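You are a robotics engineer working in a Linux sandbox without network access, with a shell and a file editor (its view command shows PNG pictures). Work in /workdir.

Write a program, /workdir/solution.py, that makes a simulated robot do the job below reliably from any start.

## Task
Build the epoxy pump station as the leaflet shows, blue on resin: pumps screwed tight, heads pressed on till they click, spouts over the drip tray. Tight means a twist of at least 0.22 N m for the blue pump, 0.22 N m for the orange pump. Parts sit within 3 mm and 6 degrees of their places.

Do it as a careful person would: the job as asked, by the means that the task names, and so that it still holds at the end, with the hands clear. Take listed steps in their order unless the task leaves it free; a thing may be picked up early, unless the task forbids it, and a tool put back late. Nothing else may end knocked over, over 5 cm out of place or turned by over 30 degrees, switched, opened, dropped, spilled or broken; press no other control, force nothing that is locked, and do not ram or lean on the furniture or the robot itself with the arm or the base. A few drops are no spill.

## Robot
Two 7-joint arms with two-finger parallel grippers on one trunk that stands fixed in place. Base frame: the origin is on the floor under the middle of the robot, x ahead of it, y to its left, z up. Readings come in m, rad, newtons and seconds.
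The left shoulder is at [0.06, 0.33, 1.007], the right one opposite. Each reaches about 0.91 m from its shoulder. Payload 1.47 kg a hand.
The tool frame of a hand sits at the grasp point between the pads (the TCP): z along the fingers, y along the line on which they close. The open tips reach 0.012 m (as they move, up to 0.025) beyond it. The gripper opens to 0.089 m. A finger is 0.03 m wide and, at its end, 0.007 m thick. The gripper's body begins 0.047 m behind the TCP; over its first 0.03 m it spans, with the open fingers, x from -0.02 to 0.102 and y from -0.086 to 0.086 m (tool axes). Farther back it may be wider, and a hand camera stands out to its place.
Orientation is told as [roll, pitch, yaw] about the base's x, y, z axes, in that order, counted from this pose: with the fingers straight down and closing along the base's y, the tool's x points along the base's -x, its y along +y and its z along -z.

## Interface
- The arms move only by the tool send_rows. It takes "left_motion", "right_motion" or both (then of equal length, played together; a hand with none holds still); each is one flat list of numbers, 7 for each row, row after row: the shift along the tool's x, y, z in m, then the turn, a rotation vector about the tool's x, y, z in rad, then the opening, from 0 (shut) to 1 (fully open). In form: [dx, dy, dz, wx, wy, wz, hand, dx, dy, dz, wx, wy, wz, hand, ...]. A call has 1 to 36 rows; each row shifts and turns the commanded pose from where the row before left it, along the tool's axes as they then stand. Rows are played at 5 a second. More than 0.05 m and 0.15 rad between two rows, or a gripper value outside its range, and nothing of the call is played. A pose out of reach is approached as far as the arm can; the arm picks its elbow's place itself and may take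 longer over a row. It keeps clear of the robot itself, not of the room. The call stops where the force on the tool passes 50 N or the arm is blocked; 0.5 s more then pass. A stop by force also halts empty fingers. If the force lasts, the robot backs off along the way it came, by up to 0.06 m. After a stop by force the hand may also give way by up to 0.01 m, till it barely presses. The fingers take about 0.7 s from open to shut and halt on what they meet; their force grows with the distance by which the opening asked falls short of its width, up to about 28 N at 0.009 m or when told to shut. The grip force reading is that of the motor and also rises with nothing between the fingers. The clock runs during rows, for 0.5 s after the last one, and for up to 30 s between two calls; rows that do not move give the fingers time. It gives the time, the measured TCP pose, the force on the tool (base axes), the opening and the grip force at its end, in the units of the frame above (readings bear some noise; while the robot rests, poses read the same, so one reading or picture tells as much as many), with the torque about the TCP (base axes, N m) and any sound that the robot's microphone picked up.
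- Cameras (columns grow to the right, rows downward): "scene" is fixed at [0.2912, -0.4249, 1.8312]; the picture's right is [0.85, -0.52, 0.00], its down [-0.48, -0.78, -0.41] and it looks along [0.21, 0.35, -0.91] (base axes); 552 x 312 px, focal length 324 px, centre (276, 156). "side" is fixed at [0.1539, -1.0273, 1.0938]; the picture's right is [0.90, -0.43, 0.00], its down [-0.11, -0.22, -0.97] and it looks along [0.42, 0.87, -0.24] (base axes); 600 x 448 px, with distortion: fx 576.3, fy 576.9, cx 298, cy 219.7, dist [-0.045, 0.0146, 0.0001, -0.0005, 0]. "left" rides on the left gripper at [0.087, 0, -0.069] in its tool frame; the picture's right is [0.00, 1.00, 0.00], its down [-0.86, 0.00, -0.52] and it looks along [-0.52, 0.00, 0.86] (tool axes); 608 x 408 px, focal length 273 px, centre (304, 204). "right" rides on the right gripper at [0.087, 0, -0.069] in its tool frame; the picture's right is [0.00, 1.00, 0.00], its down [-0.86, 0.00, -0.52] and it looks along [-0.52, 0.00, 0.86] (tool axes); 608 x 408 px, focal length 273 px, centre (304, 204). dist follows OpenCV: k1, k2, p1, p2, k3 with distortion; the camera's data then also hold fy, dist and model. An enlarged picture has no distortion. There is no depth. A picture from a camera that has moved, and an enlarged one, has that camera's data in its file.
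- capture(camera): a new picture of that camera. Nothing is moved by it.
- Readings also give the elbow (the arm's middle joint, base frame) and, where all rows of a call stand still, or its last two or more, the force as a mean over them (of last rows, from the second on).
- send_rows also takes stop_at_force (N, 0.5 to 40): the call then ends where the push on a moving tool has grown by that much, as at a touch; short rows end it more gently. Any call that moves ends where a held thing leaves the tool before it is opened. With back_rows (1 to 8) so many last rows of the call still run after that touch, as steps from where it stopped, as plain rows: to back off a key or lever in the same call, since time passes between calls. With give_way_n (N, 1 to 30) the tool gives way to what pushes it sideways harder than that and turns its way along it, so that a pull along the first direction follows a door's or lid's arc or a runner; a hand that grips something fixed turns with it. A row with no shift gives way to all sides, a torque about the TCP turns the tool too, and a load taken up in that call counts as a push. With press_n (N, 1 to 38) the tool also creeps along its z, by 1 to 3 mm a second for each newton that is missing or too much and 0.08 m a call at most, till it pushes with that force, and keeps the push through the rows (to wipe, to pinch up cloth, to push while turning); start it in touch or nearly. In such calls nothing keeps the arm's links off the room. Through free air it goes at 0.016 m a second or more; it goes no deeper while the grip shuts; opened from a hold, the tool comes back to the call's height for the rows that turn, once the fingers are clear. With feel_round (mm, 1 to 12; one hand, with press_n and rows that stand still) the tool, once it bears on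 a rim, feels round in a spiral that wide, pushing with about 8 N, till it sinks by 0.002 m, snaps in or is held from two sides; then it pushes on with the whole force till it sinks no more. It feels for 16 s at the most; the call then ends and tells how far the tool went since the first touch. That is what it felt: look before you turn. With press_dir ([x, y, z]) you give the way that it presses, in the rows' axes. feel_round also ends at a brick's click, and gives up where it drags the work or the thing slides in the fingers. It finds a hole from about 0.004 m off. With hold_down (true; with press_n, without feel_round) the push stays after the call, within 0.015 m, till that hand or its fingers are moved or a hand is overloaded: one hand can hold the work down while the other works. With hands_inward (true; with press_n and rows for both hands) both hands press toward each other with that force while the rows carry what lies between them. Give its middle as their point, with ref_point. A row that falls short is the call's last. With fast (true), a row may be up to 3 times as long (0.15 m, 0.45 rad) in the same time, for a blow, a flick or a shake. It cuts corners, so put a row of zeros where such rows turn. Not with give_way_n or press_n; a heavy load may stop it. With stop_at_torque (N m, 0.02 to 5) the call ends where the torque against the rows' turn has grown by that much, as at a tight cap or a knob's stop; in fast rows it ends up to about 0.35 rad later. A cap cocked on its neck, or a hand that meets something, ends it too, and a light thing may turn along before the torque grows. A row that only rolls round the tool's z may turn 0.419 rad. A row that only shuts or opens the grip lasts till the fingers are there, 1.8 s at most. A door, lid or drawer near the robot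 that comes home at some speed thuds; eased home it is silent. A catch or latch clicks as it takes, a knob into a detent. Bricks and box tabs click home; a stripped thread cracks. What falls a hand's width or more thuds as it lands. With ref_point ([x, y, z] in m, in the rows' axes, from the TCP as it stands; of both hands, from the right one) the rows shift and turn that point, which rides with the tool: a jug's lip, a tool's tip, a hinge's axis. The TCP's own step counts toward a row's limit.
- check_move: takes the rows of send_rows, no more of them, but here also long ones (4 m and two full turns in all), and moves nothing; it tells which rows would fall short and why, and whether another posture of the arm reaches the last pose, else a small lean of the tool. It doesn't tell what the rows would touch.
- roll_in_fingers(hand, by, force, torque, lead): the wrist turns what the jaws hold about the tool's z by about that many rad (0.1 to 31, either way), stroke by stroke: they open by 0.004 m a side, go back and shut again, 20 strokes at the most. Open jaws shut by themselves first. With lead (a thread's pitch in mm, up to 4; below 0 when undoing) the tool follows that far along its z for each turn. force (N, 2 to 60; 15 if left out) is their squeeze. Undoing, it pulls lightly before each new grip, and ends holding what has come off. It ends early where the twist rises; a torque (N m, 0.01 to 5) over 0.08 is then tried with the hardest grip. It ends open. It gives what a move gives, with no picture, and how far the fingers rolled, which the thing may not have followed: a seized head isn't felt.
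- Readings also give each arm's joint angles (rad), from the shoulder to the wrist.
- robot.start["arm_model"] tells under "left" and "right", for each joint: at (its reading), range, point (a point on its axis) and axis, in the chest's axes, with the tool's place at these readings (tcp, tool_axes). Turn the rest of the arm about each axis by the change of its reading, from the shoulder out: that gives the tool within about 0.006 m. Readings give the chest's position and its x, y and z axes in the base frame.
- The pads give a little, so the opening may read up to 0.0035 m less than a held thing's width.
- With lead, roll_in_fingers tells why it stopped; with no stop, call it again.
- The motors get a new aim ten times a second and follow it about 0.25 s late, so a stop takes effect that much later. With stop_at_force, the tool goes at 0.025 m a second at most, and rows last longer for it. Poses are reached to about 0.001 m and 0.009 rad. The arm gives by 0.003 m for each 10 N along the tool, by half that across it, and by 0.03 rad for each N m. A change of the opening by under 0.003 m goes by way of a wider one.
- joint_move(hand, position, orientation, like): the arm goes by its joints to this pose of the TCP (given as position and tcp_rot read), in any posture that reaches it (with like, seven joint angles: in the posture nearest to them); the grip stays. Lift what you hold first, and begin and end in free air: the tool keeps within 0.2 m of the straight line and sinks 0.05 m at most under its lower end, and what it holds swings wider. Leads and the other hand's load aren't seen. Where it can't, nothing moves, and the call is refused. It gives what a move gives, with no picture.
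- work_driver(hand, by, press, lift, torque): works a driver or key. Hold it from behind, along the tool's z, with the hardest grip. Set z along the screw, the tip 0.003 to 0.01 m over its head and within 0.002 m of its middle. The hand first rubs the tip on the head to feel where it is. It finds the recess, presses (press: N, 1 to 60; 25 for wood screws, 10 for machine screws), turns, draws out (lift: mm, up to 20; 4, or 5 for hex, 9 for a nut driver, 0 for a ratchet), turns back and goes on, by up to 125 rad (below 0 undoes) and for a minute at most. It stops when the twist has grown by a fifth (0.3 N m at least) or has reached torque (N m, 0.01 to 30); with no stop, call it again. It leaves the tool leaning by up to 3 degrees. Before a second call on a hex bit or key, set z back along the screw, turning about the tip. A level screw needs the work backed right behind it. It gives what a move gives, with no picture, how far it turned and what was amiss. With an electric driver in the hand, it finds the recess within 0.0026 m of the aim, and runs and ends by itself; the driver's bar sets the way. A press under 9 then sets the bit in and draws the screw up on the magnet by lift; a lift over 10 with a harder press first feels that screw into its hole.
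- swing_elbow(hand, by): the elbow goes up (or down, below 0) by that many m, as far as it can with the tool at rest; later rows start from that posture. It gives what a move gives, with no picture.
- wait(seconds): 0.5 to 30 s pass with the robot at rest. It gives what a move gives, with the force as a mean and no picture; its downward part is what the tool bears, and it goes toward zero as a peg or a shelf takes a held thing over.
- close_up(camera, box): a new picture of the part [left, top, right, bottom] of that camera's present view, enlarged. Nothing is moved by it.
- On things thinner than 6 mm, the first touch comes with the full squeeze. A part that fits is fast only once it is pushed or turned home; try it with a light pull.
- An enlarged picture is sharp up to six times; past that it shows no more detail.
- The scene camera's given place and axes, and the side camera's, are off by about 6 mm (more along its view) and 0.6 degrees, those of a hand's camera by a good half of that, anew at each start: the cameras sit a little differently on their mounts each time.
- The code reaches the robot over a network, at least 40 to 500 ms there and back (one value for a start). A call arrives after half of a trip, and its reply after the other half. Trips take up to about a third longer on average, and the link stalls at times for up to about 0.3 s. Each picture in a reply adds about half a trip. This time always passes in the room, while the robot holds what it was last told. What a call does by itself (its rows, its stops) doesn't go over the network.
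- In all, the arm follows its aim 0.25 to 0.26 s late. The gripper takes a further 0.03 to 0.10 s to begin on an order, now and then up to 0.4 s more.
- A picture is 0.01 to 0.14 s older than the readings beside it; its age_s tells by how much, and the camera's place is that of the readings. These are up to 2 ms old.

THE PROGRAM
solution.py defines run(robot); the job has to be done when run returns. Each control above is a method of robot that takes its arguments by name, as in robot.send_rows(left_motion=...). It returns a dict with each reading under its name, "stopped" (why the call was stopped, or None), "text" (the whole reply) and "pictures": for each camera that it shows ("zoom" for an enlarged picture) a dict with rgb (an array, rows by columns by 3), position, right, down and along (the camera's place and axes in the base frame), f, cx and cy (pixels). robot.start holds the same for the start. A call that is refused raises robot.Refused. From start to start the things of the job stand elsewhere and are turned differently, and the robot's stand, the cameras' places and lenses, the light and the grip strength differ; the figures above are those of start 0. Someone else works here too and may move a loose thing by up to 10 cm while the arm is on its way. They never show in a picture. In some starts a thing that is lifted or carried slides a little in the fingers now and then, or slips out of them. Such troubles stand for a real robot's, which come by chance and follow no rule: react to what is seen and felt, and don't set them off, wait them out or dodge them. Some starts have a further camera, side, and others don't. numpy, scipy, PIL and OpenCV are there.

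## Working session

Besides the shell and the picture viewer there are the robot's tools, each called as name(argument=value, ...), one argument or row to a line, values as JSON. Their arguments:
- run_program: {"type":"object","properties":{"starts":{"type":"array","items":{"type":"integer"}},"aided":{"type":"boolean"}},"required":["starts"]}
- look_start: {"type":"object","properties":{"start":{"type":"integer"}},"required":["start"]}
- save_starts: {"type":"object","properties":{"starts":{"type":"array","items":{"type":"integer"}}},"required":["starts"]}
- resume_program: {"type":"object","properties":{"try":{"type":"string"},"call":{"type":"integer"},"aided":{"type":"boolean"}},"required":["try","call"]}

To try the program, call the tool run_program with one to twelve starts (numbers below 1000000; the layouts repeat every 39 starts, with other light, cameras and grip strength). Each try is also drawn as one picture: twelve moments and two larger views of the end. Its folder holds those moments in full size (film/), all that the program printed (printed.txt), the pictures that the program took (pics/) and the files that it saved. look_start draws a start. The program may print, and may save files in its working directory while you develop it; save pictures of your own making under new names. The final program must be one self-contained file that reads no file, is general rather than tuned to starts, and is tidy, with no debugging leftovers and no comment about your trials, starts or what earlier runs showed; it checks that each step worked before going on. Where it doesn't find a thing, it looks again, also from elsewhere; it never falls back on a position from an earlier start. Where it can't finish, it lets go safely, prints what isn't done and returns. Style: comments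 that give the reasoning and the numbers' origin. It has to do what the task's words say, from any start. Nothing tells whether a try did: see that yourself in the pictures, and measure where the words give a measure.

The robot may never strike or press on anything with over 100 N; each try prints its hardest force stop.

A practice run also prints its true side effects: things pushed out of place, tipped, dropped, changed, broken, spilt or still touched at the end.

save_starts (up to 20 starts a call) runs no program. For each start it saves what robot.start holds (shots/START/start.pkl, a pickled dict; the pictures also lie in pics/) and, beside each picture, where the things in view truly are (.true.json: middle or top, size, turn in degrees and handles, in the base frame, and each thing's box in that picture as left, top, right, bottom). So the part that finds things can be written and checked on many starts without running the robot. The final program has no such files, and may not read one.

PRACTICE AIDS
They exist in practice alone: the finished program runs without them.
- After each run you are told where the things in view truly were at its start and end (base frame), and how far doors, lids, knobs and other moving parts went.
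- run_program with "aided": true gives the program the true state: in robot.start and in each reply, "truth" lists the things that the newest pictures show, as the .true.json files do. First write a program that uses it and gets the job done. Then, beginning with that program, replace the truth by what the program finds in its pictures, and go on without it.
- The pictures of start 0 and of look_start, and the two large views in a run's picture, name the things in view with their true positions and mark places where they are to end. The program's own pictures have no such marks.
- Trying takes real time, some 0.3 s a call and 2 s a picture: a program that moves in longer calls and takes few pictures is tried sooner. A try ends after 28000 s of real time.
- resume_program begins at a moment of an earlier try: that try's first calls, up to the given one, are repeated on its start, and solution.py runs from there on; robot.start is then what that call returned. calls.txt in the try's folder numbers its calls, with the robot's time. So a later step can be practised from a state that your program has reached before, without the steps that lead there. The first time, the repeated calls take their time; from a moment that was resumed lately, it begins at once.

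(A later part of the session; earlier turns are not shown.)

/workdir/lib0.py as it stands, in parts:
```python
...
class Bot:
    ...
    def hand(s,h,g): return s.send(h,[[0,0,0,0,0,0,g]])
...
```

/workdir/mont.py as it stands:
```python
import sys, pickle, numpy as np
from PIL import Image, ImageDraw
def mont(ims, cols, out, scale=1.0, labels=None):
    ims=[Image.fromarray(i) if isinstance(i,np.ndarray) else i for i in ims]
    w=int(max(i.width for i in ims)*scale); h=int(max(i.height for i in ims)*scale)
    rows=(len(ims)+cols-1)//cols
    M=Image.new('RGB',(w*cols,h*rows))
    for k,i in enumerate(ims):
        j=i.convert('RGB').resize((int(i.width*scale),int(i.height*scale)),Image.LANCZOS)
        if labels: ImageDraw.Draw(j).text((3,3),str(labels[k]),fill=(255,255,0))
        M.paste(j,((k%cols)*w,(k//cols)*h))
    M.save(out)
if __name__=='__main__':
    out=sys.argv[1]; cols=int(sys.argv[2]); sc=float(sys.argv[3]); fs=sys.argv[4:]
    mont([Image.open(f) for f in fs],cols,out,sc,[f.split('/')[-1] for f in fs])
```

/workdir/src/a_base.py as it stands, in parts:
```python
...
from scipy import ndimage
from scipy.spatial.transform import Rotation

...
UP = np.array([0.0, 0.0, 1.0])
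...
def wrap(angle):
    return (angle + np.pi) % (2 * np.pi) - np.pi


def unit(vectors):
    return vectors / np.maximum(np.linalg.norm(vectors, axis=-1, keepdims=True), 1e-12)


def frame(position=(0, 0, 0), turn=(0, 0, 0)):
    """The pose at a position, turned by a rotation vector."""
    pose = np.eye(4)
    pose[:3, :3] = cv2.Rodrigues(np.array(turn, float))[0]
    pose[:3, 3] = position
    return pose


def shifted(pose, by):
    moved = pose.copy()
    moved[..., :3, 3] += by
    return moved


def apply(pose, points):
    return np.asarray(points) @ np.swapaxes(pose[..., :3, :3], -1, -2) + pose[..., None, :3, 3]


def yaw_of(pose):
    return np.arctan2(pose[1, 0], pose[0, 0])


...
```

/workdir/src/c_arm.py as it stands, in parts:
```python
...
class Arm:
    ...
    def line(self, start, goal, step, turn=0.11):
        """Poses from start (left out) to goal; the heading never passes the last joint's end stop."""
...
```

View /workdir/tmp/m.png

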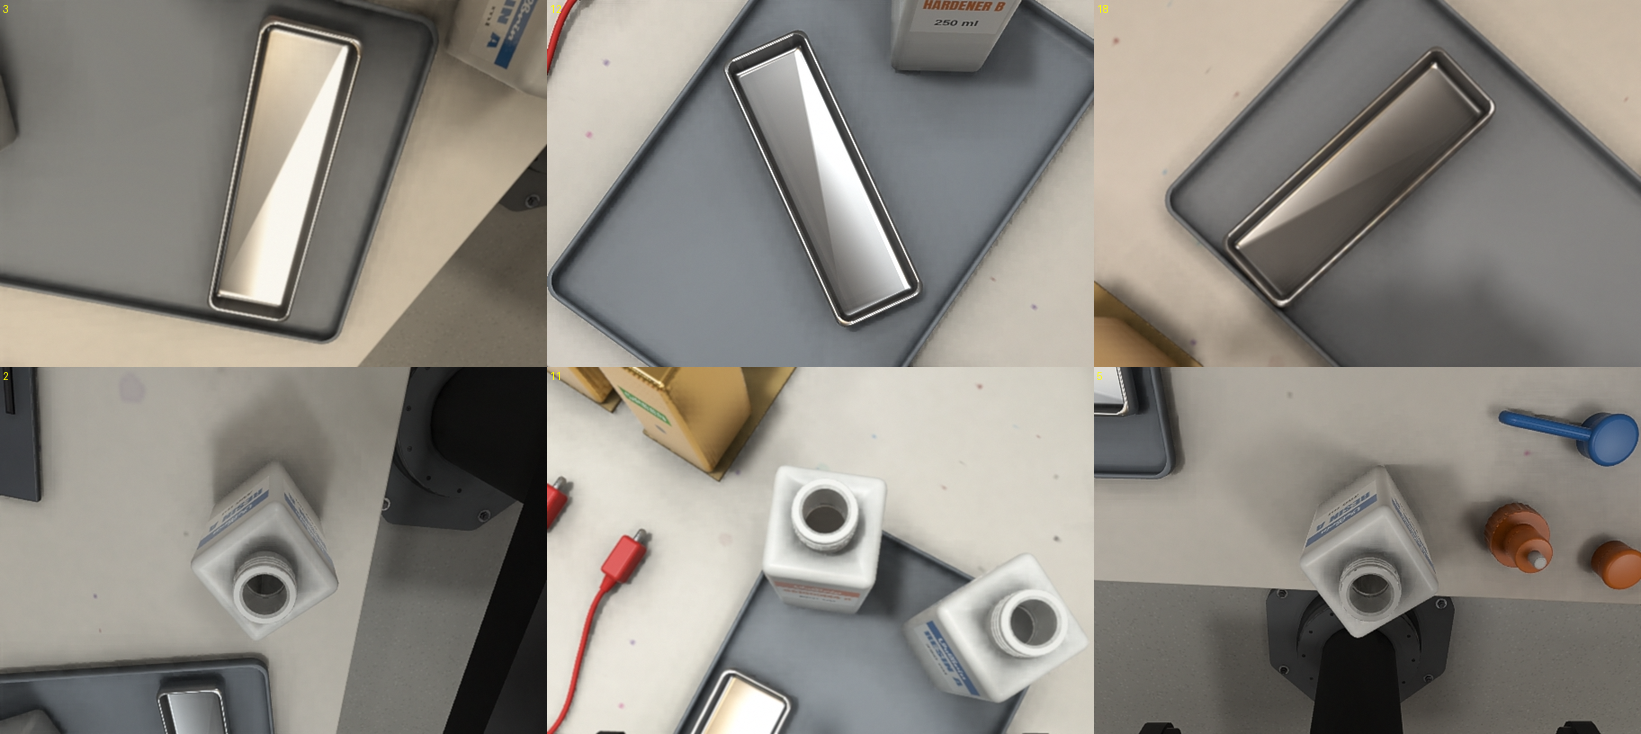

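```bash
cd /workdir; cat > tmp/col.py <<'EOF'
import pickle,numpy as np,cv2,sys
sys.path.insert(0,'.')
from lib0 import proj
import matplotlib
EOF
python3 -c "import matplotlib; print(matplotlib.__version__)"; cat > tmp/col.py <<'EOF'
import pickle,numpy as np,cv2,sys
sys.path.insert(0,'.')
from lib0 import proj
np.set_printoptions(precision=2,suppress=True,linewidth=200)
def white(rgb):
    p=rgb[::4,::4].reshape(-1,3).astype(float); l=p.sum(1)
    return np.median(p[(l>np.percentile(l,75))&(l<np.percentile(l,95))],0)
H=np.zeros((240,240))
for i in range(19):
    d=pickle.load(open(f'data/{i}.pkl','rb'))
    for side in('left','right'):
        P=[c for c in d['pics'] if c['side']==side]
        W=np.array([white(c['rgb']) for c in P]); S=W[:9]
        w=np.median(S,0)
        if i<8: print(i,side,w,'r/g',np.ptp(S[:,0]/S[:,1]).round(3),'b/g',np.ptp(S[:,2]/S[:,1]).round(3),'lum',S[:,1],W[9:,1])
        for c in P[:9]:
            x=cv2.GaussianBlur(c['rgb'].astype(np.float32),(0,0),0.7)/w; s=x.sum(-1)+0.1
            ok=s>0.45
            u=(x[...,0]-x[...,2])/s; v=(x[...,1]-(x[...,0]+x[...,2])/2)/s
            H+=np.histogram2d(v[ok],u[ok],240,[[-.3,.3],[-.6,.6]])[0]
im=(np.log1p(H)/np.log1p(H).max()*255*1.4).clip(0,255).astype(np.uint8)[::-1]
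im=cv2.applyColorMap(cv2.resize(im,(960,480),interpolation=0),cv2.COLORMAP_TURBO)
for g in np.arange(-.6,.6,.1): x=int((g+.6)*800); cv2.line(im,(x,0),(x,480),(255,255,255)); cv2.putText(im,'%.1f'%g,(x+2,12),0,.4,(255,255,255))
for g in np.arange(-.3,.3,.1): y=int((.3-g)*800); cv2.line(im,(0,y),(960,y),(255,255,255)); cv2.putText(im,'%.1f'%g,(2,y-2),0,.4,(255,255,255))
cv2.imwrite('tmp/m.png',im)
EOF
python3 tmp/col.py
```

```text
0 left [223. 214. 200.] r/g 0.013 b/g 0.012 lum [230. 226. 214. 214. 221. 221. 181. 189. 170.] [198. 210. 203. 201. 223. 240. 246. 209. 212.]
0 right [191. 188. 178.] r/g 0.011 b/g 0.009 lum [198. 188. 183. 186. 170. 184. 193. 201. 201.] [198. 186. 195. 179. 170. 162. 179. 178. 182. 198. 178. 192. 196. 179. 157.]
1 left [200. 190. 176.] r/g 0.013 b/g 0.005 lum [204. 223. 200. 188. 194. 190. 168. 184. 172.] [180. 170. 195. 191. 168. 195. 206. 199. 188.]
1 right [204. 192. 177.] r/g 0.01 b/g 0.008 lum [177. 174. 192. 194. 172. 181. 194. 193. 204.] [182. 192. 179. 183. 178. 171. 176. 195. 194. 186. 186. 192. 181. 165. 165.]
2 left [169. 166. 158.] r/g 0.015 b/g 0.006 lum [166. 174. 175. 174. 163. 166. 161. 156. 156.] [163.  171.  155.  185.5 164.  168.  163.  184.  158. ]
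2 right [166. 159. 150.] r/g 0.015 b/g 0.009 lum [166. 155. 171. 170. 159. 150. 157. 165. 155.] [148. 161. 154. 168. 171. 164. 172. 141. 138. 162. 168. 181. 163. 170. 169.]
3 left [201. 186. 163.] r/g 0.006 b/g 0.011 lum [213. 186. 195. 182. 196. 192. 166. 179. 166.] [158. 166. 163. 186. 176. 178. 202. 180. 177.]
3 right [194. 168. 147.] r/g 0.009 b/g 0.008 lum [168. 164. 165. 173. 160. 162. 181. 176. 190.] [183. 177. 176. 143. 167. 167. 167. 164. 159. 194. 169. 159. 157. 172. 173.]
4 left [218. 212. 198.] r/g 0.006 b/g 0.007 lum [217. 220. 231. 225. 212. 211. 190. 177. 185.] [200. 185. 191. 217. 198. 188. 205. 204. 209.]
4 right [172. 167. 154.] r/g 0.004 b/g 0.009 lum [184. 167. 172. 166. 172. 162. 165. 161. 187.] [158. 173. 160. 147. 169. 163. 149. 180. 170. 165. 157. 175. 153. 162. 178.]
5 left [183. 177. 166.] r/g 0.016 b/g 0.009 lum [177. 180. 183. 174. 182. 189. 158. 157. 159.] [152. 155. 167. 187. 177. 162. 160. 173. 186.]
5 right [185. 181. 177.] r/g 0.013 b/g 0.007 lum [181. 203. 170. 176. 184. 178. 178. 186. 193.] [165. 197. 192. 176. 180. 168. 175. 183. 187. 166. 191. 188. 186. 181. 207.]
6 left [170. 168. 170.] r/g 0.007 b/g 0.007 lum [168. 168. 172. 170. 156. 159. 177. 162. 163.] [164.  169.  171.  165.  182.  174.  174.  180.5 195. ]
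6 right [159. 158. 158.] r/g 0.013 b/g 0.007 lum [158. 183. 172. 163. 149. 166. 150. 141. 149.] [166. 175. 161. 163. 163. 152. 167. 158. 144. 168. 173. 154. 160. 159. 156.]
7 left [181. 181. 178.] r/g 0.01 b/g 0.013 lum [197. 180. 175. 190. 176. 183. 169. 181. 182.] [165. 179. 165. 161. 165. 193. 162. 184. 195.]
7 right [211. 204. 201.] r/g 0.006 b/g 0.014 lum [197. 207. 204. 211. 180. 205. 199. 206. 196.] [192. 202. 190. 179. 198. 177. 181. 200. 203. 198. 195. 191. 181. 205. 213.]Traceback (most recent call last):
  File "<string>", line 1, in <module>
    import matplotlib; print(matplotlib.__version__)
    ^^^^^^^^^^^^^^^^^
ModuleNotFoundError: No module named 'matplotlib'
```

View /workdir/tmp/m.png

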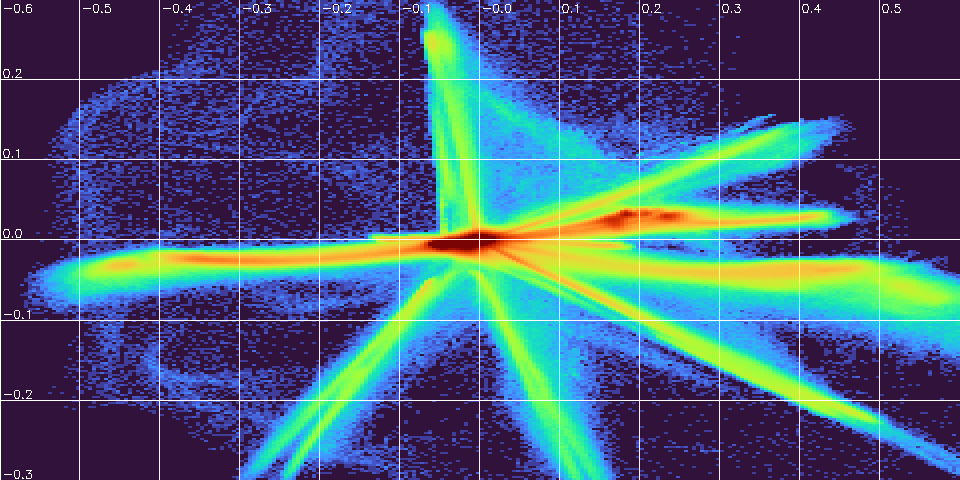

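```bash
cd /workdir/src; sed -i 's/^from scipy.spatial.transform import Rotation/from scipy.spatial import ConvexHull\nfrom scipy.spatial.transform import Rotation/' a_base.py
cat > b_shapes.py <<'EOF'


# ---------------------------------------------------------------------------
# Shapes.  Every thing is a list of convex, one-coloured pieces, with the origin under the
# middle of its foot.  The sizes were measured in enlarged pictures.
# ---------------------------------------------------------------------------

class Piece:
    def __init__(self, corners, colour):
        self.corners, self.colour = np.array(corners, float), colour
        self.planes = np.unique(ConvexHull(self.corners).equations.round(7), axis=0)

    def entry(self, origins, directions):
        """How far each ray runs until it enters the piece; infinite where it misses."""
        rate = directions @ self.planes[:, :3].T
        distance = -(origins @ self.planes[:, :3].T + self.planes[:, 3]) / np.where(rate == 0, 1e-12, rate)
        enter = np.where(rate < 0, distance, 0).max(-1)
        return np.where(enter < np.where(rate < 0, np.inf, distance).min(-1), enter, np.inf)


def box(xs, ys, zs, colour, pose=np.eye(4)):
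    return Piece(apply(pose, list(itertools.product(xs, ys, zs))), colour)


def lathe(profile, colour, pose=np.eye(4), core=(0, 0)):
    """A (radius, height) profile turned about z; with a core, about the corners of that rectangle."""
    angles = (np.arange(24) + 0.5) * np.pi / 12
    ring = np.c_[np.cos(angles), np.sin(angles)]
    corners = [np.c_[radius * ring + np.sign(ring) * core, np.full(24, height)] for radius, height in profile]
    return Piece(apply(pose, np.vstack(corners)), colour)


def rod(radius, bottom, top, colour, pose=np.eye(4), core=(0, 0)):
    return lathe([(radius, bottom), (radius, top)], colour, pose, core)


def quarter_turns(pose=np.eye(4)):
    return [pose @ frame(turn=UP * k * np.pi / 2) for k in range(4)]


def cast(origins, directions, solids):
    """The distance to and the first piece met by each ray; solids are (pose, pieces) pairs."""
    nearest = np.full(len(directions), np.inf)
    met = np.full(len(directions), None, object)
    for pose, pieces in solids:
        local = (origins - pose[:3, 3]) @ pose[:3, :3], directions @ pose[:3, :3]
        for piece in pieces:
            distance = piece.entry(*local)
            met[distance < nearest] = piece
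            nearest = np.minimum(nearest, distance)
    return nearest, met


PLATE_TOP = 0.009
POCKETS = {"blue": (-0.05, 0.035), "orange": (0.05, 0.035)}  # on the stand, whose -y side takes the drip tray
TRAY_SEAT = (0.0, -0.04)
BOTTLE_TOP = 0.123
SPOUT = frame((0, 0, 0.0175), (np.pi / 2, 0, 0))  # along the head's -y


def stand_shape():
    pieces = [box((-0.105, 0.105), (-0.08, 0.08), (0, PLATE_TOP), "dark")]
    wall = [(0.027, PLATE_TOP), (0.031, PLATE_TOP), (0.031, 0.043), (0.0295, 0.043), (0.027, 0.040)]
    for colour, middle in POCKETS.items():
        for side in quarter_turns(frame((*middle, 0))):
            pieces.append(Piece(apply(side, [(x, s * x, z) for x, z in wall for s in (-1, 1)]), colour))
    return pieces


def tray_shape():
    """Bare steel mirrors anything, but the rim always shows as a thin bright line."""
    return [rod(0.005, 0, 0.0155, None, core=(0.075, 0.02)), rod(0.004, 0.0155, 0.016, "line", core=(0.075, 0.02))]


def bottle_shape(colour):
    body = lathe([(0.002, 0), (0.004, 0.002), (0.004, 0.101), (0.001, 0.105)], "white", core=(0.022, 0.022))
    bands = [box((0.02, 0.0262), (-0.0215, 0.0215), (0.078, 0.092), colour, side) for side in quarter_turns()]
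    return [body, rod(0.0135, 0.105, BOTTLE_TOP, "rim"), rod(0.0097, BOTTLE_TOP, BOTTLE_TOP + 1e-4, "dark"), *bands]


def tube_shape():
    return [rod(0.004, 0, 0.1, "white"), lathe([(0.004, 0.099), (0.0088, 0.104), (0.0088, 0.11)], "white"),
            rod(0.013, 0.11, 0.113, "dark"), rod(0.006, 0.113, 0.127, "white")]


def pump_shape(colour):
    return [rod(0.0185, 0, 0.022, colour), rod(0.011, 0.022, 0.051, colour), rod(0.00375, 0.051, 0.062, "white")]


def head_shape(colour):
    return [rod(0.0135, 0, 0.024, colour), rod(0.0035, 0.01, 0.062, colour, SPOUT),
            rod(0.0035, 0.009, 0.0175, colour, frame((0, -0.0615, 0)))]


FULL_GAP = 0.089


def tip_reach(gap):
    """How far the tips reach beyond the TCP: the fingers swing on links 0.055 m long."""
    return np.sqrt(0.055**2 - (0.0355 - (FULL_GAP - gap) / 2) ** 2) - 0.030


def hand_shape(gap):
    """The gripper, its camera and the wrist, in the tool's frame."""
    pad, tip = gap / 2, tip_reach(gap)
    knuckle = np.interp(gap, (0, 0.03, 0.06, FULL_GAP), (0.054, 0.066, 0.078, 0.087))
    finger = [(pad, tip), (pad + 0.007, tip), (pad + 0.014, tip - 0.011), (pad + 0.014, tip - 0.042), (pad, tip - 0.042)]
    link = [(pad, tip - 0.042), (pad + 0.018, tip - 0.040), (knuckle, tip - 0.072), (knuckle, tip - 0.09),
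            (0.03, -0.11), (0.005, -0.075), (pad, tip - 0.062)]
    pieces = [Piece([(x, s * y, z) for y, z in outline for x in (-0.015, 0.015)], "dark")
              for outline in (finger, link) for s in (-1, 1)]
    body = [(x * sx, 0.05 * sy, z) for x, z in ((0.022, -0.062), (0.037, -0.11), (0.037, -0.15))
            for sx in (-1, 1) for sy in (-1, 1)]
    return pieces + [Piece(body, "dark"), rod(0.045, -0.29, -0.15, None),
                     box((-0.058, 0), (-0.018, 0.018), (-0.12, -0.08), None),
                     box((0.078, 0.11), (-0.018, 0.018), (-0.10, -0.066), None),
                     box((0.03, 0.10), (-0.018, 0.018), (-0.13, -0.095), None)]


@dataclass(eq=False)
class Part:
    kind: str
    colour: str
    pieces: list
    pose: np.ndarray = None  # where it was last known to be

    def __str__(self):
        return f"{self.colour} {self.kind}".strip()

    @property
    def corners(self):
        return np.vstack([piece.corners for piece in self.pieces])

    @property
    def middle(self):
        corners = apply(self.pose, self.corners)
        return (corners.min(0) + corners.max(0)) / 2
EOF
sed -i '/^FULL_GAP = 0.089$/d' c_arm.py
cat > d_vision.py <<'EOF'


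# ---------------------------------------------------------------------------
# Seeing: pictures of the hand cameras, and fitting a shape's outline to their edges
# ---------------------------------------------------------------------------

def ramp(values, zero, one):
    return np.clip((values - zero) / (one - zero), 0, 1)


def bench_colour(rgb):
    """The bench is the largest bright thing in any picture from above, so it serves as white."""
    pixels = rgb[::4, ::4].reshape(-1, 3).astype(np.float32)
    low, high = np.percentile(pixels.sum(1), [75, 95])
    return np.median(pixels[(pixels.sum(1) >= low) & (pixels.sum(1) <= high)], axis=0)


class View:
    def __init__(self, picture, arm):
        self.arm = arm
        self.given = frame(picture["position"])
        self.given[:3, :3] = np.c_[picture["right"], picture["down"], picture["along"]]
        self.focal, self.centre = picture["f"], np.array([picture["cx"], picture["cy"]]) - 0.5
        self.rgb = picture["rgb"].astype(np.float32) / arm.white
        self.light = self.rgb.mean(-1)
        self.warmth = self.rgb[..., 0] - self.rgb[..., 2]
        self.hand = arm.pose, hand_shape(arm.gap)[:4]  # only the fingers reach into the picture

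    def camera(self, mount=None):
        mount = self.arm.mount if mount is None else mount
        return self.given @ frame(mount[:3], mount[3:])

    def project(self, points, mount=None):
        local = apply(np.linalg.inv(self.camera(mount)), points)
        return self.centre + self.focal * local[..., :2] / np.maximum(local[..., 2:], 1e-3)

    def first_met(self, pixels, solids):
        camera = self.camera()
        rays = np.c_[(pixels - self.centre) / self.focal, np.ones(len(pixels))] @ camera[:3, :3].T
        return cast(camera[:3, 3], rays, solids + [self.hand])[1]

    def inside(self, pixels, margin=2):
        return np.all((pixels > margin) & (pixels < np.array(self.light.shape[::-1]) - 1 - margin), axis=-1)

    def colours(self):
        """How blue and how orange each pixel is, from 0 to 1.  Brass and red lie close to orange in hue."""
        red, green, blue = cv2.split(cv2.GaussianBlur(self.rgb, (0, 0), 0.6))
        warm = (red - blue) / (red + green + blue + 0.1)
        hue = (green - (red + blue) / 2) / np.maximum(np.abs(red - blue), 1e-3)
        return {"blue": ramp(-warm, 0.07, 0.2) * ramp(hue, -0.45, -0.3) * ramp(hue, 0.2, 0.1),
                "orange": ramp(warm, 0.07, 0.2) * ramp(hue, -0.36, -0.26) * ramp(hue, 0.03, -0.02)}

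    def outline(self, part, pose, others):
        """Points on the part where an edge should show, the outward normals in the picture, and their colours."""
        points, normals, owners = [], [], []
        for piece in (piece for piece in part.pieces if piece.colour):
            placed = apply(pose, piece.corners)
            pixels = self.project(placed)
            ring = cv2.convexHull(pixels.astype(np.float32), returnPoints=False).ravel()
            sides = np.roll(pixels[ring], -1, 0) - pixels[ring]
            ends = np.r_[0, np.cumsum(np.linalg.norm(sides, axis=1))]
            at = np.linspace(0, ends[-1], int(np.clip(ends[-1] / 5, 8, 120)), endpoint=False) + 1e-3
            side = np.clip(np.searchsorted(ends, at) - 1, 0, len(ring) - 1)
            share = ((at - ends[side]) / np.diff(ends)[side])[:, None]
            points.append((1 - share) * piece.corners[ring[side]] + share * piece.corners[np.roll(ring, -1)[side]])
            normals.append(unit(sides[side] @ [[0, -1], [1, 0]]))
            owners += [piece] * len(at)
        points, normals, owners = np.vstack(points), np.vstack(normals), np.array(owners)
        pixels = self.project(apply(pose, points))
        solids = [(pose, part.pieces)] + [(other.pose, other.pieces) for other in others]
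        keep = self.inside(pixels) & (self.first_met(pixels - 0.4 * normals, solids) == owners)
        colours = np.array([piece.colour for piece in owners])
        for away in (0.6, 2.5):  # no edge shows against the same colour, and none is trusted beside a finger
            beyond = self.first_met(pixels + away * normals, solids)
            keep &= [not piece or (piece.colour != colour and piece not in self.hand[1])
                     for piece, colour in zip(beyond, colours)]
        return points[keep], normals[keep], colours[keep]

    def edges(self, pixels, normals, colours, reach):
        """Along each normal, the offset (px) of the best edge within reach, and its clearness from 0 to 1."""
        steps = np.arange(-np.ceil(reach) - 4, np.ceil(reach) + 4.1, 0.5)
        along = (normals @ [[0, 1], [-1, 0]])[:, None]
        light, warmth = 0, 0
        for aside in (-1.5, 0, 1.5):
            grid = (pixels[:, None] + steps[:, None] * normals[:, None] + aside * along).astype(np.float32)
            light += cv2.remap(self.light, grid, None, cv2.INTER_LINEAR, borderMode=cv2.BORDER_REPLICATE) / 3
            warmth += cv2.remap(self.warmth, grid, None, cv2.INTER_LINEAR, borderMode=cv2.BORDER_REPLICATE) / 3
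        rise, warming, bulge = (ndimage.gaussian_filter1d(profile, 2.0, axis=1, order=order) * 2**order
                                for profile, order in ((light, 1), (warmth, 1), (light, 2)))
        colours = colours[:, None]
        response = np.select([colours == "blue", colours == "orange", colours == "dark", colours == "line"],
                             [warming, -warming, rise, -bulge], np.abs(rise))
        peak = (response >= np.roll(response, 1, 1)) & (response >= np.roll(response, -1, 1)) & (abs(steps) <= reach)
        best = np.argmax(np.where(peak, response * (1 - 0.7 * (steps / reach) ** 2), -1), axis=1).clip(1, len(steps) - 2)
        before, top, after = (response[np.arange(len(best)), best + k] for k in (-1, 0, 1))
        offset = steps[best] + 0.25 * (after - before) / np.maximum(2 * top - before - after, 1e-6)
        return offset, ramp(top, 0.005, 0.02) * peak.any(1)


def fit(part, views, others, freedom, reach=0.004, guess=None, arm=None):
    """Lay the part's outline on the edges of the views.  Returns the pose and the share of outline confirmed.

    freedom holds as columns the twists (shift, turn; base axes) by which the part may be off, each about as
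    large as it is likely to be.  With an arm, the seat of that arm's camera is fitted too.
    """
    guess = part.pose if guess is None else guess
    count = freedom.shape[1]
    mount_spread = np.repeat([0.004, 0.008], 3)  # the maker's tolerance
    state = np.r_[np.zeros(count), arm.mount / mount_spread if arm else []]

    def pose_at(state):
        twist = freedom @ state[:count]
        return shifted(frame(turn=twist[3:]) @ shifted(guess, -guess[:3, 3]), guess[:3, 3] + twist[:3])

    def misses(state):
        pose, mount = pose_at(state), state[count:] * mount_spread if arm else None
        return np.concatenate([np.sum((view.project(apply(pose, points), mount) - targets) * normals, 1) / unit_px
                               for view, points, normals, targets, unit_px in matches])

    for scope in (reach, reach * 0.6, 0.0015, 0.001):
        matches, clearness = [], []
        pose = pose_at(state)
        for view in views:
            points, normals, colours = view.outline(part, pose, others)
            if len(points):
                placed = apply(pose, points)
                scale = view.focal / np.linalg.norm(placed.mean(0) - view.given[:3, 3])  # px per m
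                pixels = view.project(placed)
                offsets, clear = view.edges(pixels, normals, colours, max(2.0, scope * scale))
                matches.append((view, points, normals, pixels + offsets[:, None] * normals,
                                max(0.5, max(0.0003, scope / 5) * scale)))
                clearness.append(clear)
        if not matches:
            return guess, 0.0
        clearness = np.concatenate(clearness)
        for _ in range(4):  # Gauss-Newton; neighbouring points err alike, hence the small weights
            miss = misses(state)
            slopes = np.array([(misses(state + 1e-3 * step) - miss) / 1e-3 for step in np.eye(len(state))])
            weights = 0.2 * clearness / (1 + (miss / 1.5) ** 2) ** 2
            state = state - np.linalg.solve(slopes * weights @ slopes.T + np.eye(len(state)), slopes @ (weights * miss) + state)
        if arm:
            arm.mount = state[count:] * mount_spread
    return pose_at(state), float(np.sum(clearness * (np.abs(misses(state)) < 2)) / (len(clearness) + 10))
EOF
cd ..; cat > build.sh <<'EOF'
cd /workdir/src; cat [a-w]_*.py > ../lib.py
EOF
sh build.sh
cat > off.py <<'EOF'
"offline helpers"
import pickle, numpy as np, cv2, time
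from lib import *
import lib
from mont import mont
np.set_printoptions(precision=2,suppress=True,linewidth=200)
class FakeArm:
    def __init__(s,side): s.side=side; s.mount=np.zeros(6); s.white=None
def mkview(c,arm):
    arm.pose=c['tool']; arm.gap=c['gap']
    if arm.white is None: arm.white=bench_colour(c['rgb'])
    v=View(c,arm); v.tag=c['tag']; v.raw=c['rgb']; return v
def true_parts(T):
    out=[]
    for t in T:
        n=t['name']; yaw=np.radians(t.get('yaw',0)); c=np.array(t['centre'])
        col='blue' if ('blue' in n or 'resin' in n) else 'orange'
        if n=='pump stand': p=Part('stand','',stand_shape())
        elif n=='steel drip tray': p=Part('tray','',tray_shape())
        elif n.endswith('dispenser bottle'): p=Part('bottle',col,bottle_shape(col))
        elif n=='dip tube': p=Part('tube','',tube_shape())
        elif n.endswith('pump'): p=Part('pump',col,pump_shape(col))
        elif n.endswith('pump head'): p=Part('head',col,head_shape(col)); c=c-0.0255*np.array([np.sin(yaw),-np.cos(yaw),0])
        else: continue
        p.pose=frame([c[0],c[1],t['foot_top_z'][0]],UP*yaw); p.t=t; out.append(p)
    return out
def load(i):
    d=pickle.load(open(f'/workdir/data/{i}.pkl','rb'))
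    arms={s:FakeArm(s) for s in('left','right')}
    V=[mkview(c,arms[c['side']]) for c in d['pics']]
    return V,true_parts(d['truth']),arms,d
def draw(v,parts,scale=1,others=None,hand=False):
    im=cv2.resize(np.ascontiguousarray(v.raw),None,fx=scale,fy=scale,interpolation=cv2.INTER_CUBIC)
    for p in parts:
        pts,n,col=v.outline(p,p.pose,[o for o in (others or parts) if o is not p])
        if not len(pts): continue
        for u in v.project(apply(p.pose,pts)):
            cv2.circle(im,tuple(np.round(((u+.5)*scale-.5)*16).astype(int)),12,(0,255,0),-1,cv2.LINE_AA,4)
    if hand:
        for pc in v.hand[1]:
            u=v.project(apply(v.hand[0],pc.corners)); h=cv2.convexHull(((u+.5)*scale).astype(np.float32)).clip(-5000,5000).astype(np.int32)
            cv2.polylines(im,[h],True,(255,0,255),1)
    return im
def free(*s): 
    s=np.array(s,float); return np.diag(s)[:,s>0]
FLAT=free(.005,.005,0,0,0,.1)
EOF
cat > tmp/t1.py <<'EOF'
import sys; sys.path.insert(0,'/workdir')
from off import *
for i in range(19):
    V,P,arms,d=load(i)
    st=[p for p in P if p.kind=='stand'][0]; T=st.pose.copy()
    o=[p for p in P if p is not st]
    s=''
    for a in arms.values():
        t0=time.time()
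        vs=[v for v in V if v.arm is a and v.tag[0]=='calib']
        pose,q=fit(st,vs,o,FLAT,0.008,arm=a)
        st.pose=pose
        pose,q=fit(st,vs,o,FLAT,0.003,arm=a)
        s+=f' | {a.side[0]} q{q:.2f} m{a.mount*1000} e{(pose-T)[:2,3]*1000} {np.degrees(wrap(yaw_of(pose)-yaw_of(T))):.2f}'
        st.pose=T
    print(i,s,round(time.time()-t0,1))
st.pose=pose
mont([draw(v,[st],1.4,P,True) for v in vs[:2]],2,'tmp/m.png')
EOF
python3 tmp/t1.py
```

```text
0  | l q0.85 m[ 1.92 -0.14 -2.8  -3.22 -0.71 -0.03] e[-0.9  -0.13] 0.45 | r q0.82 m[ 1.98  4.01 -3.52 -0.22 -4.48 -1.28] e[-1.16 -0.33] 0.30 1.4
1  | l q0.81 m[ 1.42 -4.97  1.25 -3.93 -8.54 -8.  ] e[0.37 0.89] -0.33 | r q0.81 m[ 3.4  -1.59 -7.21 -1.8   5.15  7.93] e[0.27 0.57] -0.53 1.7
2  | l q0.79 m[ 1.16  3.72  5.63  7.4   7.73 15.14] e[ 0.1  -0.12] -1.13 | r q0.79 m[  2.68  -1.64  -2.43  -3.8    4.12 -16.54] e[0.38 0.21] 0.79 1.6
3  | l q0.79 m[ 0.34  1.84  5.15 13.46 -1.22 -9.72] e[ 0.32 -0.14] 0.06 | r q0.77 m[ 0.9  -6.41  0.58 -5.68 -4.74  5.37] e[ 0.48 -0.2 ] -0.73 1.6
4  | l q0.87 m[ 2.67 -1.63 -1.33 -0.48 -6.74 -7.34] e[0.56 0.62] 0.44 | r q0.81 m[ 1.05  4.14 11.17  2.74  1.65  0.27] e[0.19 0.65] 0.16 1.5
5  | l q0.78 m[-0.32  4.56 -5.5   6.71 -1.6   2.06] e[0.45 0.58] 0.31 | r q0.81 m[ 1.58  4.41  3.38 11.73  0.59  6.21] e[0.74 0.26] 0.13 1.7
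6  | l q0.76 m[ 0.66 -2.56 -5.62  1.26 -3.15  6.48] e[-0.19  0.61] -1.18 | r q0.80 m[-4.65  3.87  3.17 11.43  9.91 -2.01] e[-0.08  1.12] -0.25 1.4
7  | l q0.78 m[ -3.72   2.5    1.85   0.45   7.32 -15.49] e[-0.6  -0.84] 1.28 | r q0.84 m[ 2.01 -2.72 -7.28 -4.86 -5.76  2.64] e[-0.72 -1.01] -0.36 1.5
8  | l q0.88 m[ 3.26  0.18 -8.98  2.87  4.53  0.13] e[ 0.93 -0.17] -0.27 | r q0.77 m[ 3.14  1.92 -6.48  6.93 -2.82 -6.27] e[1.09 0.35] 0.05 1.4
9  | l q0.80 m[-0.08  4.11  5.63  5.86 -9.05  8.96] e[ 0.48 -1.06] -0.50 | r q0.78 m[ 1.61  3.42 -2.88  1.72 -7.81 -8.03] e[ 0.65 -0.9 ] 0.51 1.3
10  | l q0.82 m[ 2.57 -1.89 -4.91  2.03  2.03  1.85] e[ 0.66 -0.44] -0.42 | r q0.81 m[-3.9  -1.98 -0.47  0.92 -0.99 -1.47] e[ 0.72 -0.34] -0.21 1.7
11  | l q0.78 m[-1.13  1.01 -0.13 -0.44 -1.82 -5.28] e[-0.08  0.02] -0.17 | r q0.74 m[0.35 4.04 3.44 5.95 9.64 9.37] e[-0.54 -0.28] -0.73 1.7
12  | l q0.84 m[ 0.02  3.68 -3.93  2.78 -3.24  2.38] e[ 0.48 -0.54] -0.39 | r q0.77 m[ 1.45 -0.43 -3.46  8.85  6.09  2.98] e[ 0.53 -0.29] -0.38 1.8
13  | l q0.81 m[ 1.    0.39  0.08 -0.9  -5.87  1.37] e[-0.76  0.18] 0.03 | r q0.73 m[  2.28   1.87   1.95  11.     3.92 -11.67] e[-0.63  0.  ] 0.89 1.8
14  | l q0.82 m[ 1.8  -2.14 -3.22  6.79 -1.52  6.31] e[0.45 0.57] -0.19 | r q0.84 m[ 2.52 -0.24 -2.06 -9.92  1.73 -7.16] e[0.3  0.53] 0.78 1.6
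15  | l q0.83 m[-0.31  3.76  1.    0.33  1.1   3.52] e[-0.87 -0.62] 0.02 | r q0.75 m[-1.88  1.   -1.35  5.21 -4.35 13.66] e[-1.18 -0.52] -0.86 1.7
16  | l q0.76 m[ 0.49  1.57  2.33 -2.52  4.61  2.93] e[-0.55 -0.08] 0.28 | r q0.77 m[ 2.02  4.42 -3.59  7.26  4.01  0.18] e[-0.58  0.52] 0.46 2.1
17  | l q0.73 m[ 0.27  0.28 -8.89  0.64  1.19 -1.2 ] e[-0.32 -0.09] 0.38 | r q0.84 m[-0.03 -2.65 -1.82 10.43 -3.63 -5.26] e[-0.12 -0.02] 0.43 1.8
18  | l q0.80 m[ 4.6   4.78 -1.46  3.82 -0.76 -0.37] e[-0.91 -0.04] -0.09 | r q0.75 m[ 1.45  2.46 -0.54 -3.92  0.61  9.15] e[-1.44 -0.18] -1.00 1.9
```

View /workdir/tmp/m.png

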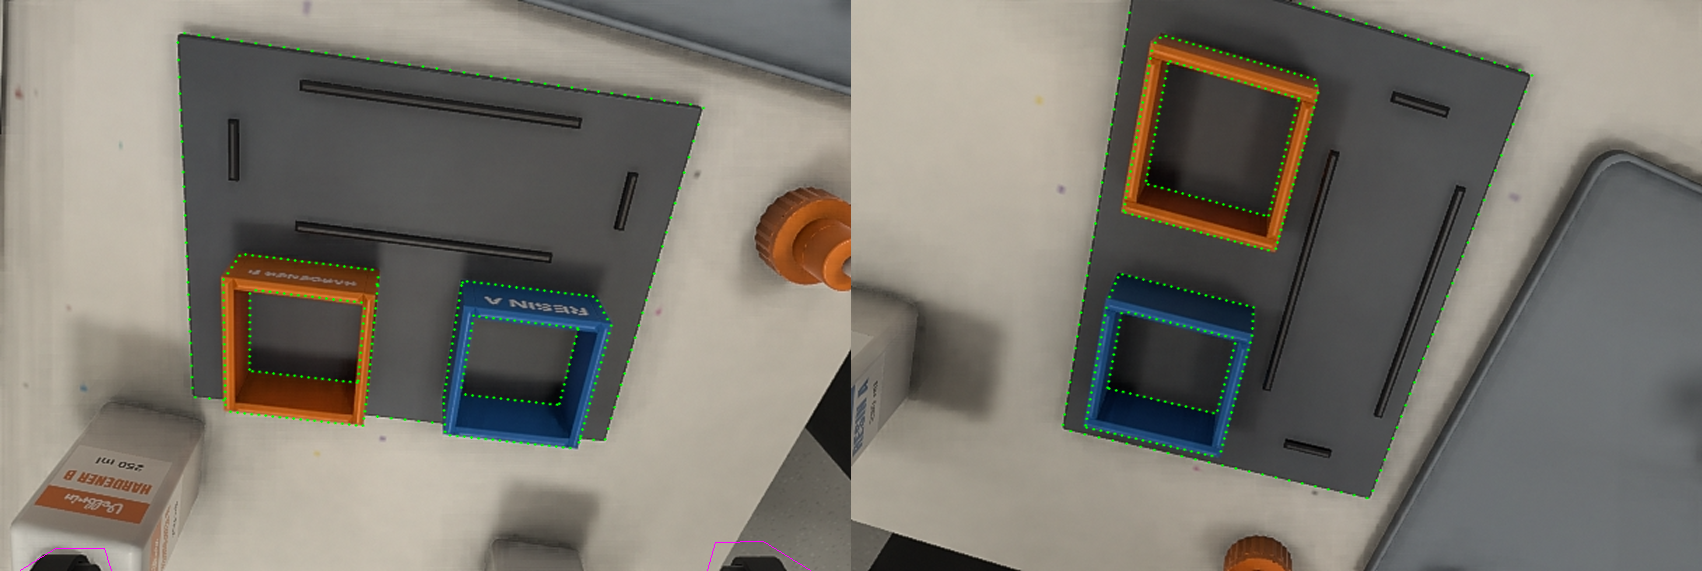

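```bash
cd /workdir; cat > tmp/t1.py <<'EOF'
import sys; sys.path.insert(0,'/workdir')
from off import *
M={}
for i in range(19):
    V,P,arms,d=load(i)
    st=[p for p in P if p.kind=='stand'][0]; T=st.pose.copy()
    o=[p for p in P if p is not st]
    s=''
    for a in arms.values():
        t0=time.time()
        vs=[v for v in V if v.arm is a and (v.tag[0]=='calib' or v.tag[0]=='survey' and v.inside(v.project(T[None,:3,3]),20)[0])]
        pose,q=fit(st,vs,o,FLAT,0.008,arm=a)
        st.pose=pose
        pose,q=fit(st,vs,o,FLAT,0.003,arm=a)
        s+=f' | {a.side[0]} n{len(vs)} q{q:.2f} m{a.mount*1000} e{(pose-T)[:2,3]*1000} {np.degrees(wrap(yaw_of(pose)-yaw_of(T))):.2f}'
        st.pose=T; M[i,a.side]=a.mount,pose
    print(i,s,round(time.time()-t0,1))
pickle.dump(M,open('data/mounts.pkl','wb'))
EOF
OMP_NUM_THREADS=1 python3 tmp/t1.py
```

```text
0  | l n9 q0.84 m[ 2.58  0.45 -2.6  -1.54 -3.07  1.78] e[-0.85 -0.1 ] 0.31 | r n11 q0.81 m[ 1.49  4.04 -3.18  0.2  -3.63  0.48] e[-1.2  -0.31] 0.24 4.8
1  | l n4 q0.81 m[ 1.06 -5.03  1.21 -4.1  -7.76 -6.04] e[0.29 0.75] -0.45 | r n10 q0.84 m[ 3.94 -1.83 -7.08 -2.48  4.08  5.26] e[0.22 0.72] -0.38 4.3
2  | l n9 q0.78 m[ 3.29  2.7   5.71  4.46  4.93 -0.48] e[0.17 0.27] -0.36 | r n12 q0.77 m[ 2.25 -1.03 -2.33 -2.02  0.65  3.29] e[0.15 0.26] -0.37 5.5
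3  | l n7 q0.84 m[-1.84  1.9   5.3  13.85  2.73 -0.79] e[ 0.33 -0.34] -0.44 | r n12 q0.76 m[ 0.05 -4.45  1.27  0.46 -1.28  1.22] e[ 0.43 -0.2 ] -0.44 5.3
4  | l n8 q0.82 m[ 2.44 -1.95 -1.34 -1.36 -7.03 -2.73] e[0.37 0.34] 0.17 | r n10 q0.85 m[ 0.42  4.16 11.11  2.59  3.02  1.22] e[0.25 0.56] 0.12 3.2
5  | l n5 q0.78 m[-0.06  5.36 -5.41  8.83 -2.53  3.8 ] e[0.48 0.42] 0.22 | r n9 q0.85 m[ 0.87  4.17  3.48 11.1   2.69  5.05] e[0.72 0.33] 0.21 3.1
6  | l n12 q0.82 m[ 0.2  -2.33 -5.3   2.19  1.55 -8.69] e[-0.33  0.59] -0.23 | r n6 q0.78 m[-2.35  1.23  1.8   4.09  4.11  0.24] e[-0.08  0.96] -0.44 1.8
7  | l n7 q0.80 m[-2.35  3.4   2.52  3.   -1.84  7.13] e[-0.44 -0.77] -0.16 | r n12 q0.80 m[ 0.29 -0.94 -6.83  0.62 -0.33  0.93] e[-0.79 -0.98] -0.16 4.9
8  | l n6 q0.86 m[ 3.9  -0.38 -9.07  1.21  2.97 -0.79] e[ 0.96 -0.14] -0.24 | r n12 q0.82 m[ 2.16  0.65 -6.38  3.2  -1.   -2.01] e[1.06 0.17] -0.16 4.6
9  | l n7 q0.82 m[ 0.82  3.97  5.8   5.37 -8.91 -3.05] e[ 0.52 -1.05] 0.15 | r n12 q0.85 m[ 0.33  3.25 -2.59  1.64 -6.4  -0.29] e[ 0.44 -0.94] 0.10 4.5
10  | l n7 q0.87 m[ 3.66 -2.09 -4.82  1.5  -0.82  1.35] e[ 0.74 -0.37] -0.42 | r n12 q0.83 m[-5.6  -2.42 -0.32 -0.1   2.38  3.77] e[ 0.69 -0.48] -0.47 4.9
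11  | l n7 q0.80 m[-0.52  0.77 -0.03 -1.15 -3.66 -4.2 ] e[-0.06  0.02] -0.22 | r n12 q0.78 m[1.4  3.01 3.56 3.5  8.78 1.6 ] e[-0.56 -0.33] -0.27 5.6
12  | l n8 q0.83 m[ 0.19  1.88 -4.14 -2.15 -3.75  2.28] e[ 0.39 -0.46] -0.39 | r n10 q0.81 m[ 1.52 -0.45 -3.48  8.73  5.98  2.58] e[ 0.55 -0.29] -0.37 5.0
13  | l n7 q0.84 m[ 1.67  0.45  0.12 -0.82 -7.43 -0.18] e[-0.68  0.26] 0.10 | r n12 q0.80 m[ 1.5  -1.51  1.56  1.82  2.76  3.67] e[-0.67  0.05] 0.02 5.4
14  | l n12 q0.84 m[ 0.3  -2.27 -3.11  6.74  4.79 -3.22] e[0.35 0.48] 0.46 | r n9 q0.79 m[ 2.36  1.63 -1.45 -4.49  0.88 -1.67] e[0.33 0.64] 0.44 3.9
15  | l n11 q0.85 m[ 0.85  3.15  0.98 -1.19 -2.26  4.3 ] e[-0.85 -0.53] -0.08 | r n9 q0.80 m[-1.36  0.36 -1.43  3.34 -2.86  0.82] e[-1.18 -0.6 ] -0.10 4.5
16  | l n8 q0.77 m[ 2.13  0.45  2.39 -5.66  0.97 -1.2 ] e[-0.59  0.13] 0.42 | r n8 q0.80 m[ 1.94  4.32 -3.62  6.89  4.26  0.12] e[-0.57  0.51] 0.49 3.9
17  | l n5 q0.74 m[-0.   -0.32 -8.94 -1.03  1.5   0.36] e[-0.38 -0.13] 0.29 | r n10 q0.87 m[-1.56 -2.87 -1.48 10.03  0.02 -1.43] e[-0.05 -0.37] 0.21 4.9
18  | l n6 q0.83 m[ 4.05  4.03 -1.51  1.57  0.12  3.24] e[-1.11 -0.18] -0.31 | r n12 q0.80 m[ 1.27  4.    0.23  0.8   4.22 -3.15] e[-1.41 -0.26] -0.28 5.7
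```

```bash
cd /workdir; cat > tmp/t2.py <<'EOF'
import sys; sys.path.insert(0,'/workdir')
from off import *
from scipy.optimize import least_squares
M=pickle.load(open('data/mounts.pkl','rb'))
def stand(p,c):
    pieces=[box((-p['px'],p['px']),(-p['py'],p['py']),(0,p['pz']),'dark')]
    wall=[(p['in'],p['pz']),(p['out'],p['pz']),(p['out'],p['top']-0.001),(p['out']-0.001,p['top']),(p['in']+p['ch'],p['top']),(p['in'],p['top']-0.004)]
    for colour,s_ in(('blue',-1),('orange',1)):
        for side in quarter_turns(frame((s_*p['u'],p['v'],0))):
            pieces.append(Piece(apply(side,[(x,s*x,z) for x,z in wall for s in(-1,1)]),colour))
    return pieces
def tray(p,c): return [rod(0.005,0,p['h']-.0005,None,core=(0.075,0.02)),rod(p['r'],p['h']-.0005,p['h'],'line',core=(p['a']-p['r'],p['b']-p['r']))]
def bottle(p,c):
    r=p['r']; w=p['w']
    body=lathe([(r-.002,0),(r,0.002),(r,p['sh']-0.004),(r-0.003,p['sh'])],'white',core=(w-r,w-r))
    bands=[box((0.02,w+.0002),(-p['bw'],p['bw']),(p['b0'],p['b1']),c,s) for s in quarter_turns()]
    return [body,rod(p['neck'],0.105,p['top'],'rim'),rod(p['mouth'],p['top'],p['top']+1e-4,'dark'),*bands]
def tube(p,c): return [rod(p['s'],0,0.1,'white'),lathe([(0.004,0.099),(0.0088,0.104),(0.0088,0.11)],'white'),rod(p['f'],p['f0'],p['f1'],'dark'),rod(p['k'],p['f1'],p['top'],'white')]
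def pump(p,c): return [rod(p['c'],0,p['ch'],c),rod(p['b'],p['ch'],p['bh'],c),rod(p['s'],p['bh'],p['top'],'white')]
def head(p,c): return [rod(p['r'],0,p['h'],c),rod(p['sr'],0.01,p['L'],c,frame((0,0,p['sz']),(np.pi/2,0,0))),rod(p['tr'],p['t0'],p['sz'],c,frame((0,-p['ty'],0)))]
K=dict(stand=(stand,dict(px=.105,py=.08,pz=.009,out=.031,top=.043,ch=.002,u=.05,v=.035,**{'in':.027})),
 tray=(tray,dict(h=.016,r=.004,a=.079,b=.024)),
 bottle=(bottle,dict(r=.004,w=.026,sh=.105,bw=.0215,b0=.078,b1=.092,neck=.0135,top=.123,mouth=.0097)),
 tube=(tube,dict(s=.004,f=.013,f0=.11,f1=.113,k=.006,top=.127)),
 pump=(pump,dict(c=.0185,ch=.022,b=.011,bh=.051,s=.00375,top=.062)),
 head=(head,dict(r=.0135,h=.024,sr=.0035,L=.062,sz=.0175,tr=.0035,t0=.009,ty=.0615)))
items={k:[] for k in K}
for i in range(19):
    V,P,arms,d=load(i)
    for a in arms.values(): a.mount=M[i,a.side][0]
    for p in P:
        if p.t.get('tilt',0): continue
        vs=[v for v in V if (v.tag[0]=='calib' if p.kind=='stand' else v.tag[0]=='part' and v.tag[1]==p.t['name'] and list(v.tag[2])==p.t['centre'])]
        if vs: items[p.kind].append((i,p,vs,[o for o in P if o is not p],p.pose.copy()))
for kind in sys.argv[1:]:
    fn,par=K[kind]; keys=list(par); x0=np.array([par[k] for k in keys]); x=x0.copy()
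    for it in range(3):
        par=dict(zip(keys,x)); A=np.eye(len(x))/0.001**2; b=(x-x0)/0.001**2; E=[];Q=[]
        shapes={c:[fn(dict(zip(keys,x+d)),c) for d in np.vstack([np.zeros(len(x)),np.eye(len(x))*1e-5])] for c in('','blue','orange')}
        for i,p,vs,o,T in items[kind]:
            S=shapes[p.colour]; p.pieces=S[0]
            p.pose,q=fit(p,vs,o,FLAT,0.004); Q.append(q)
            E.append([i,*((p.pose-T)[:2,3]*1000),np.degrees(wrap(yaw_of(p.pose)-yaw_of(T))),*((M[i,'left'][1]-[x for x in o+[p] if x.kind=='stand'][0].pose)[:2,3]*1000),q])
            J=[];R=[];W=[]
            for v in vs:
                pts,n,col=v.outline(p,p.pose,o)
                if not len(pts): continue
                pl=apply(p.pose,pts); px=v.project(pl); sc=v.focal/np.linalg.norm(pl.mean(0)-v.given[:3,3])
                off,cl=v.edges(px,n,col,max(2,0.0015*sc))
                def sup(shape,pose): return np.array([(v.project(apply(pose,pc.corners))@n.T).max(0) for pc in shape])
                s0=sup(S[0],p.pose); k=np.argmin(abs(s0-(px*n).sum(1)),0); ar=np.arange(len(k))
                cols=[(sup(s,p.pose)-s0)[k,ar]/1e-5 for s in S[1:]]
                for tw in(frame((1e-5,0,0)),frame((0,1e-5,0)),frame(turn=UP*1e-5)): cols.append((sup(S[0],p.pose@tw)-s0)[k,ar]/1e-5)
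                J.append(np.array(cols).T/sc); R.append(-off/sc); W.append(cl/(1+(off/sc/0.0006)**2)**2/0.0004**2*0.1)
            J=np.vstack(J);R=np.concatenate(R);W=np.concatenate(W); H=J.T*W@J; g=J.T@(W*R); m=len(x)
            Hi=np.linalg.inv(H[m:,m:]+np.eye(3)*100)
            A+=H[:m,:m]-H[:m,m:]@Hi@H[m:,:m]; b+=g[:m]-H[:m,m:]@Hi@g[m:]
        x=x-np.linalg.solve(A,b)
    E=np.array(E)
    print(kind,{k:round(v*1000,2) for k,v in zip(keys,x.tolist())},'q',np.round([min(Q),np.mean(Q)],2))
    print('   err std',E[:,1:4].std(0),'max',abs(E[:,1:4]).max(0),'rel to stand',(E[:,1:3]-E[:,4:6]).std(0))
    ims=[]
    for j in np.argsort(Q)[[0,1,len(Q)//2]]:
        i,p,vs,o,T=items[kind][j]; ims.append(draw(vs[0],[p],1,o))
    mont(ims,3,f'tmp/fit_{kind}.png')
EOF
export OMP_NUM_THREADS=1; (python3 tmp/t2.py stand tray head > tmp/o1 &  python3 tmp/t2.py bottle tube pump > tmp/o2; wait); cat tmp/o1 tmp/o2; python3 mont.py tmp/m.png 1 0.8 tmp/fit_tray.png tmp/fit_bottle.png tmp/fit_tube.png tmp/fit_head.png
```

```text
bottle {'r': 4.71, 'w': 25.97, 'sh': 105.42, 'bw': 21.13, 'b0': 77.08, 'b1': 91.83, 'neck': 13.51, 'top': 122.49, 'mouth': 9.5} q [0.5  0.69]
   err std [0.6  0.62 0.57] max [1.68 1.43 1.65] rel to stand [0.54 0.69]
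tube {'s': 4.07, 'f': 13.02, 'f0': 110.24, 'f1': 113.31, 'k': 5.99, 'top': 126.38} q [0.55 0.7 ]
   err std [0.72 0.79 2.09] max [1.76 1.77 6.85] rel to stand [0.49 0.69]
pump {'c': 18.55, 'ch': 20.4, 'b': 10.66, 'bh': 49.88, 's': 3.63, 'top': 60.88} q [0.64 0.83]
   err std [0.66 0.62 3.97] max [1.35 1.31 7.32] rel to stand [0.44 0.54]Traceback (most recent call last):
  File "/workdir/mont.py", line 15, in <module>
    mont([Image.open(f) for f in fs],cols,out,sc,[f.split('/')[-1] for f in fs])
          ~~~~~~~~~~^^^
    fp = builtins.open(filename, "rb")
FileNotFoundError: [Errno 2] No such file or directory: 'tmp/fit_tray.png'
```

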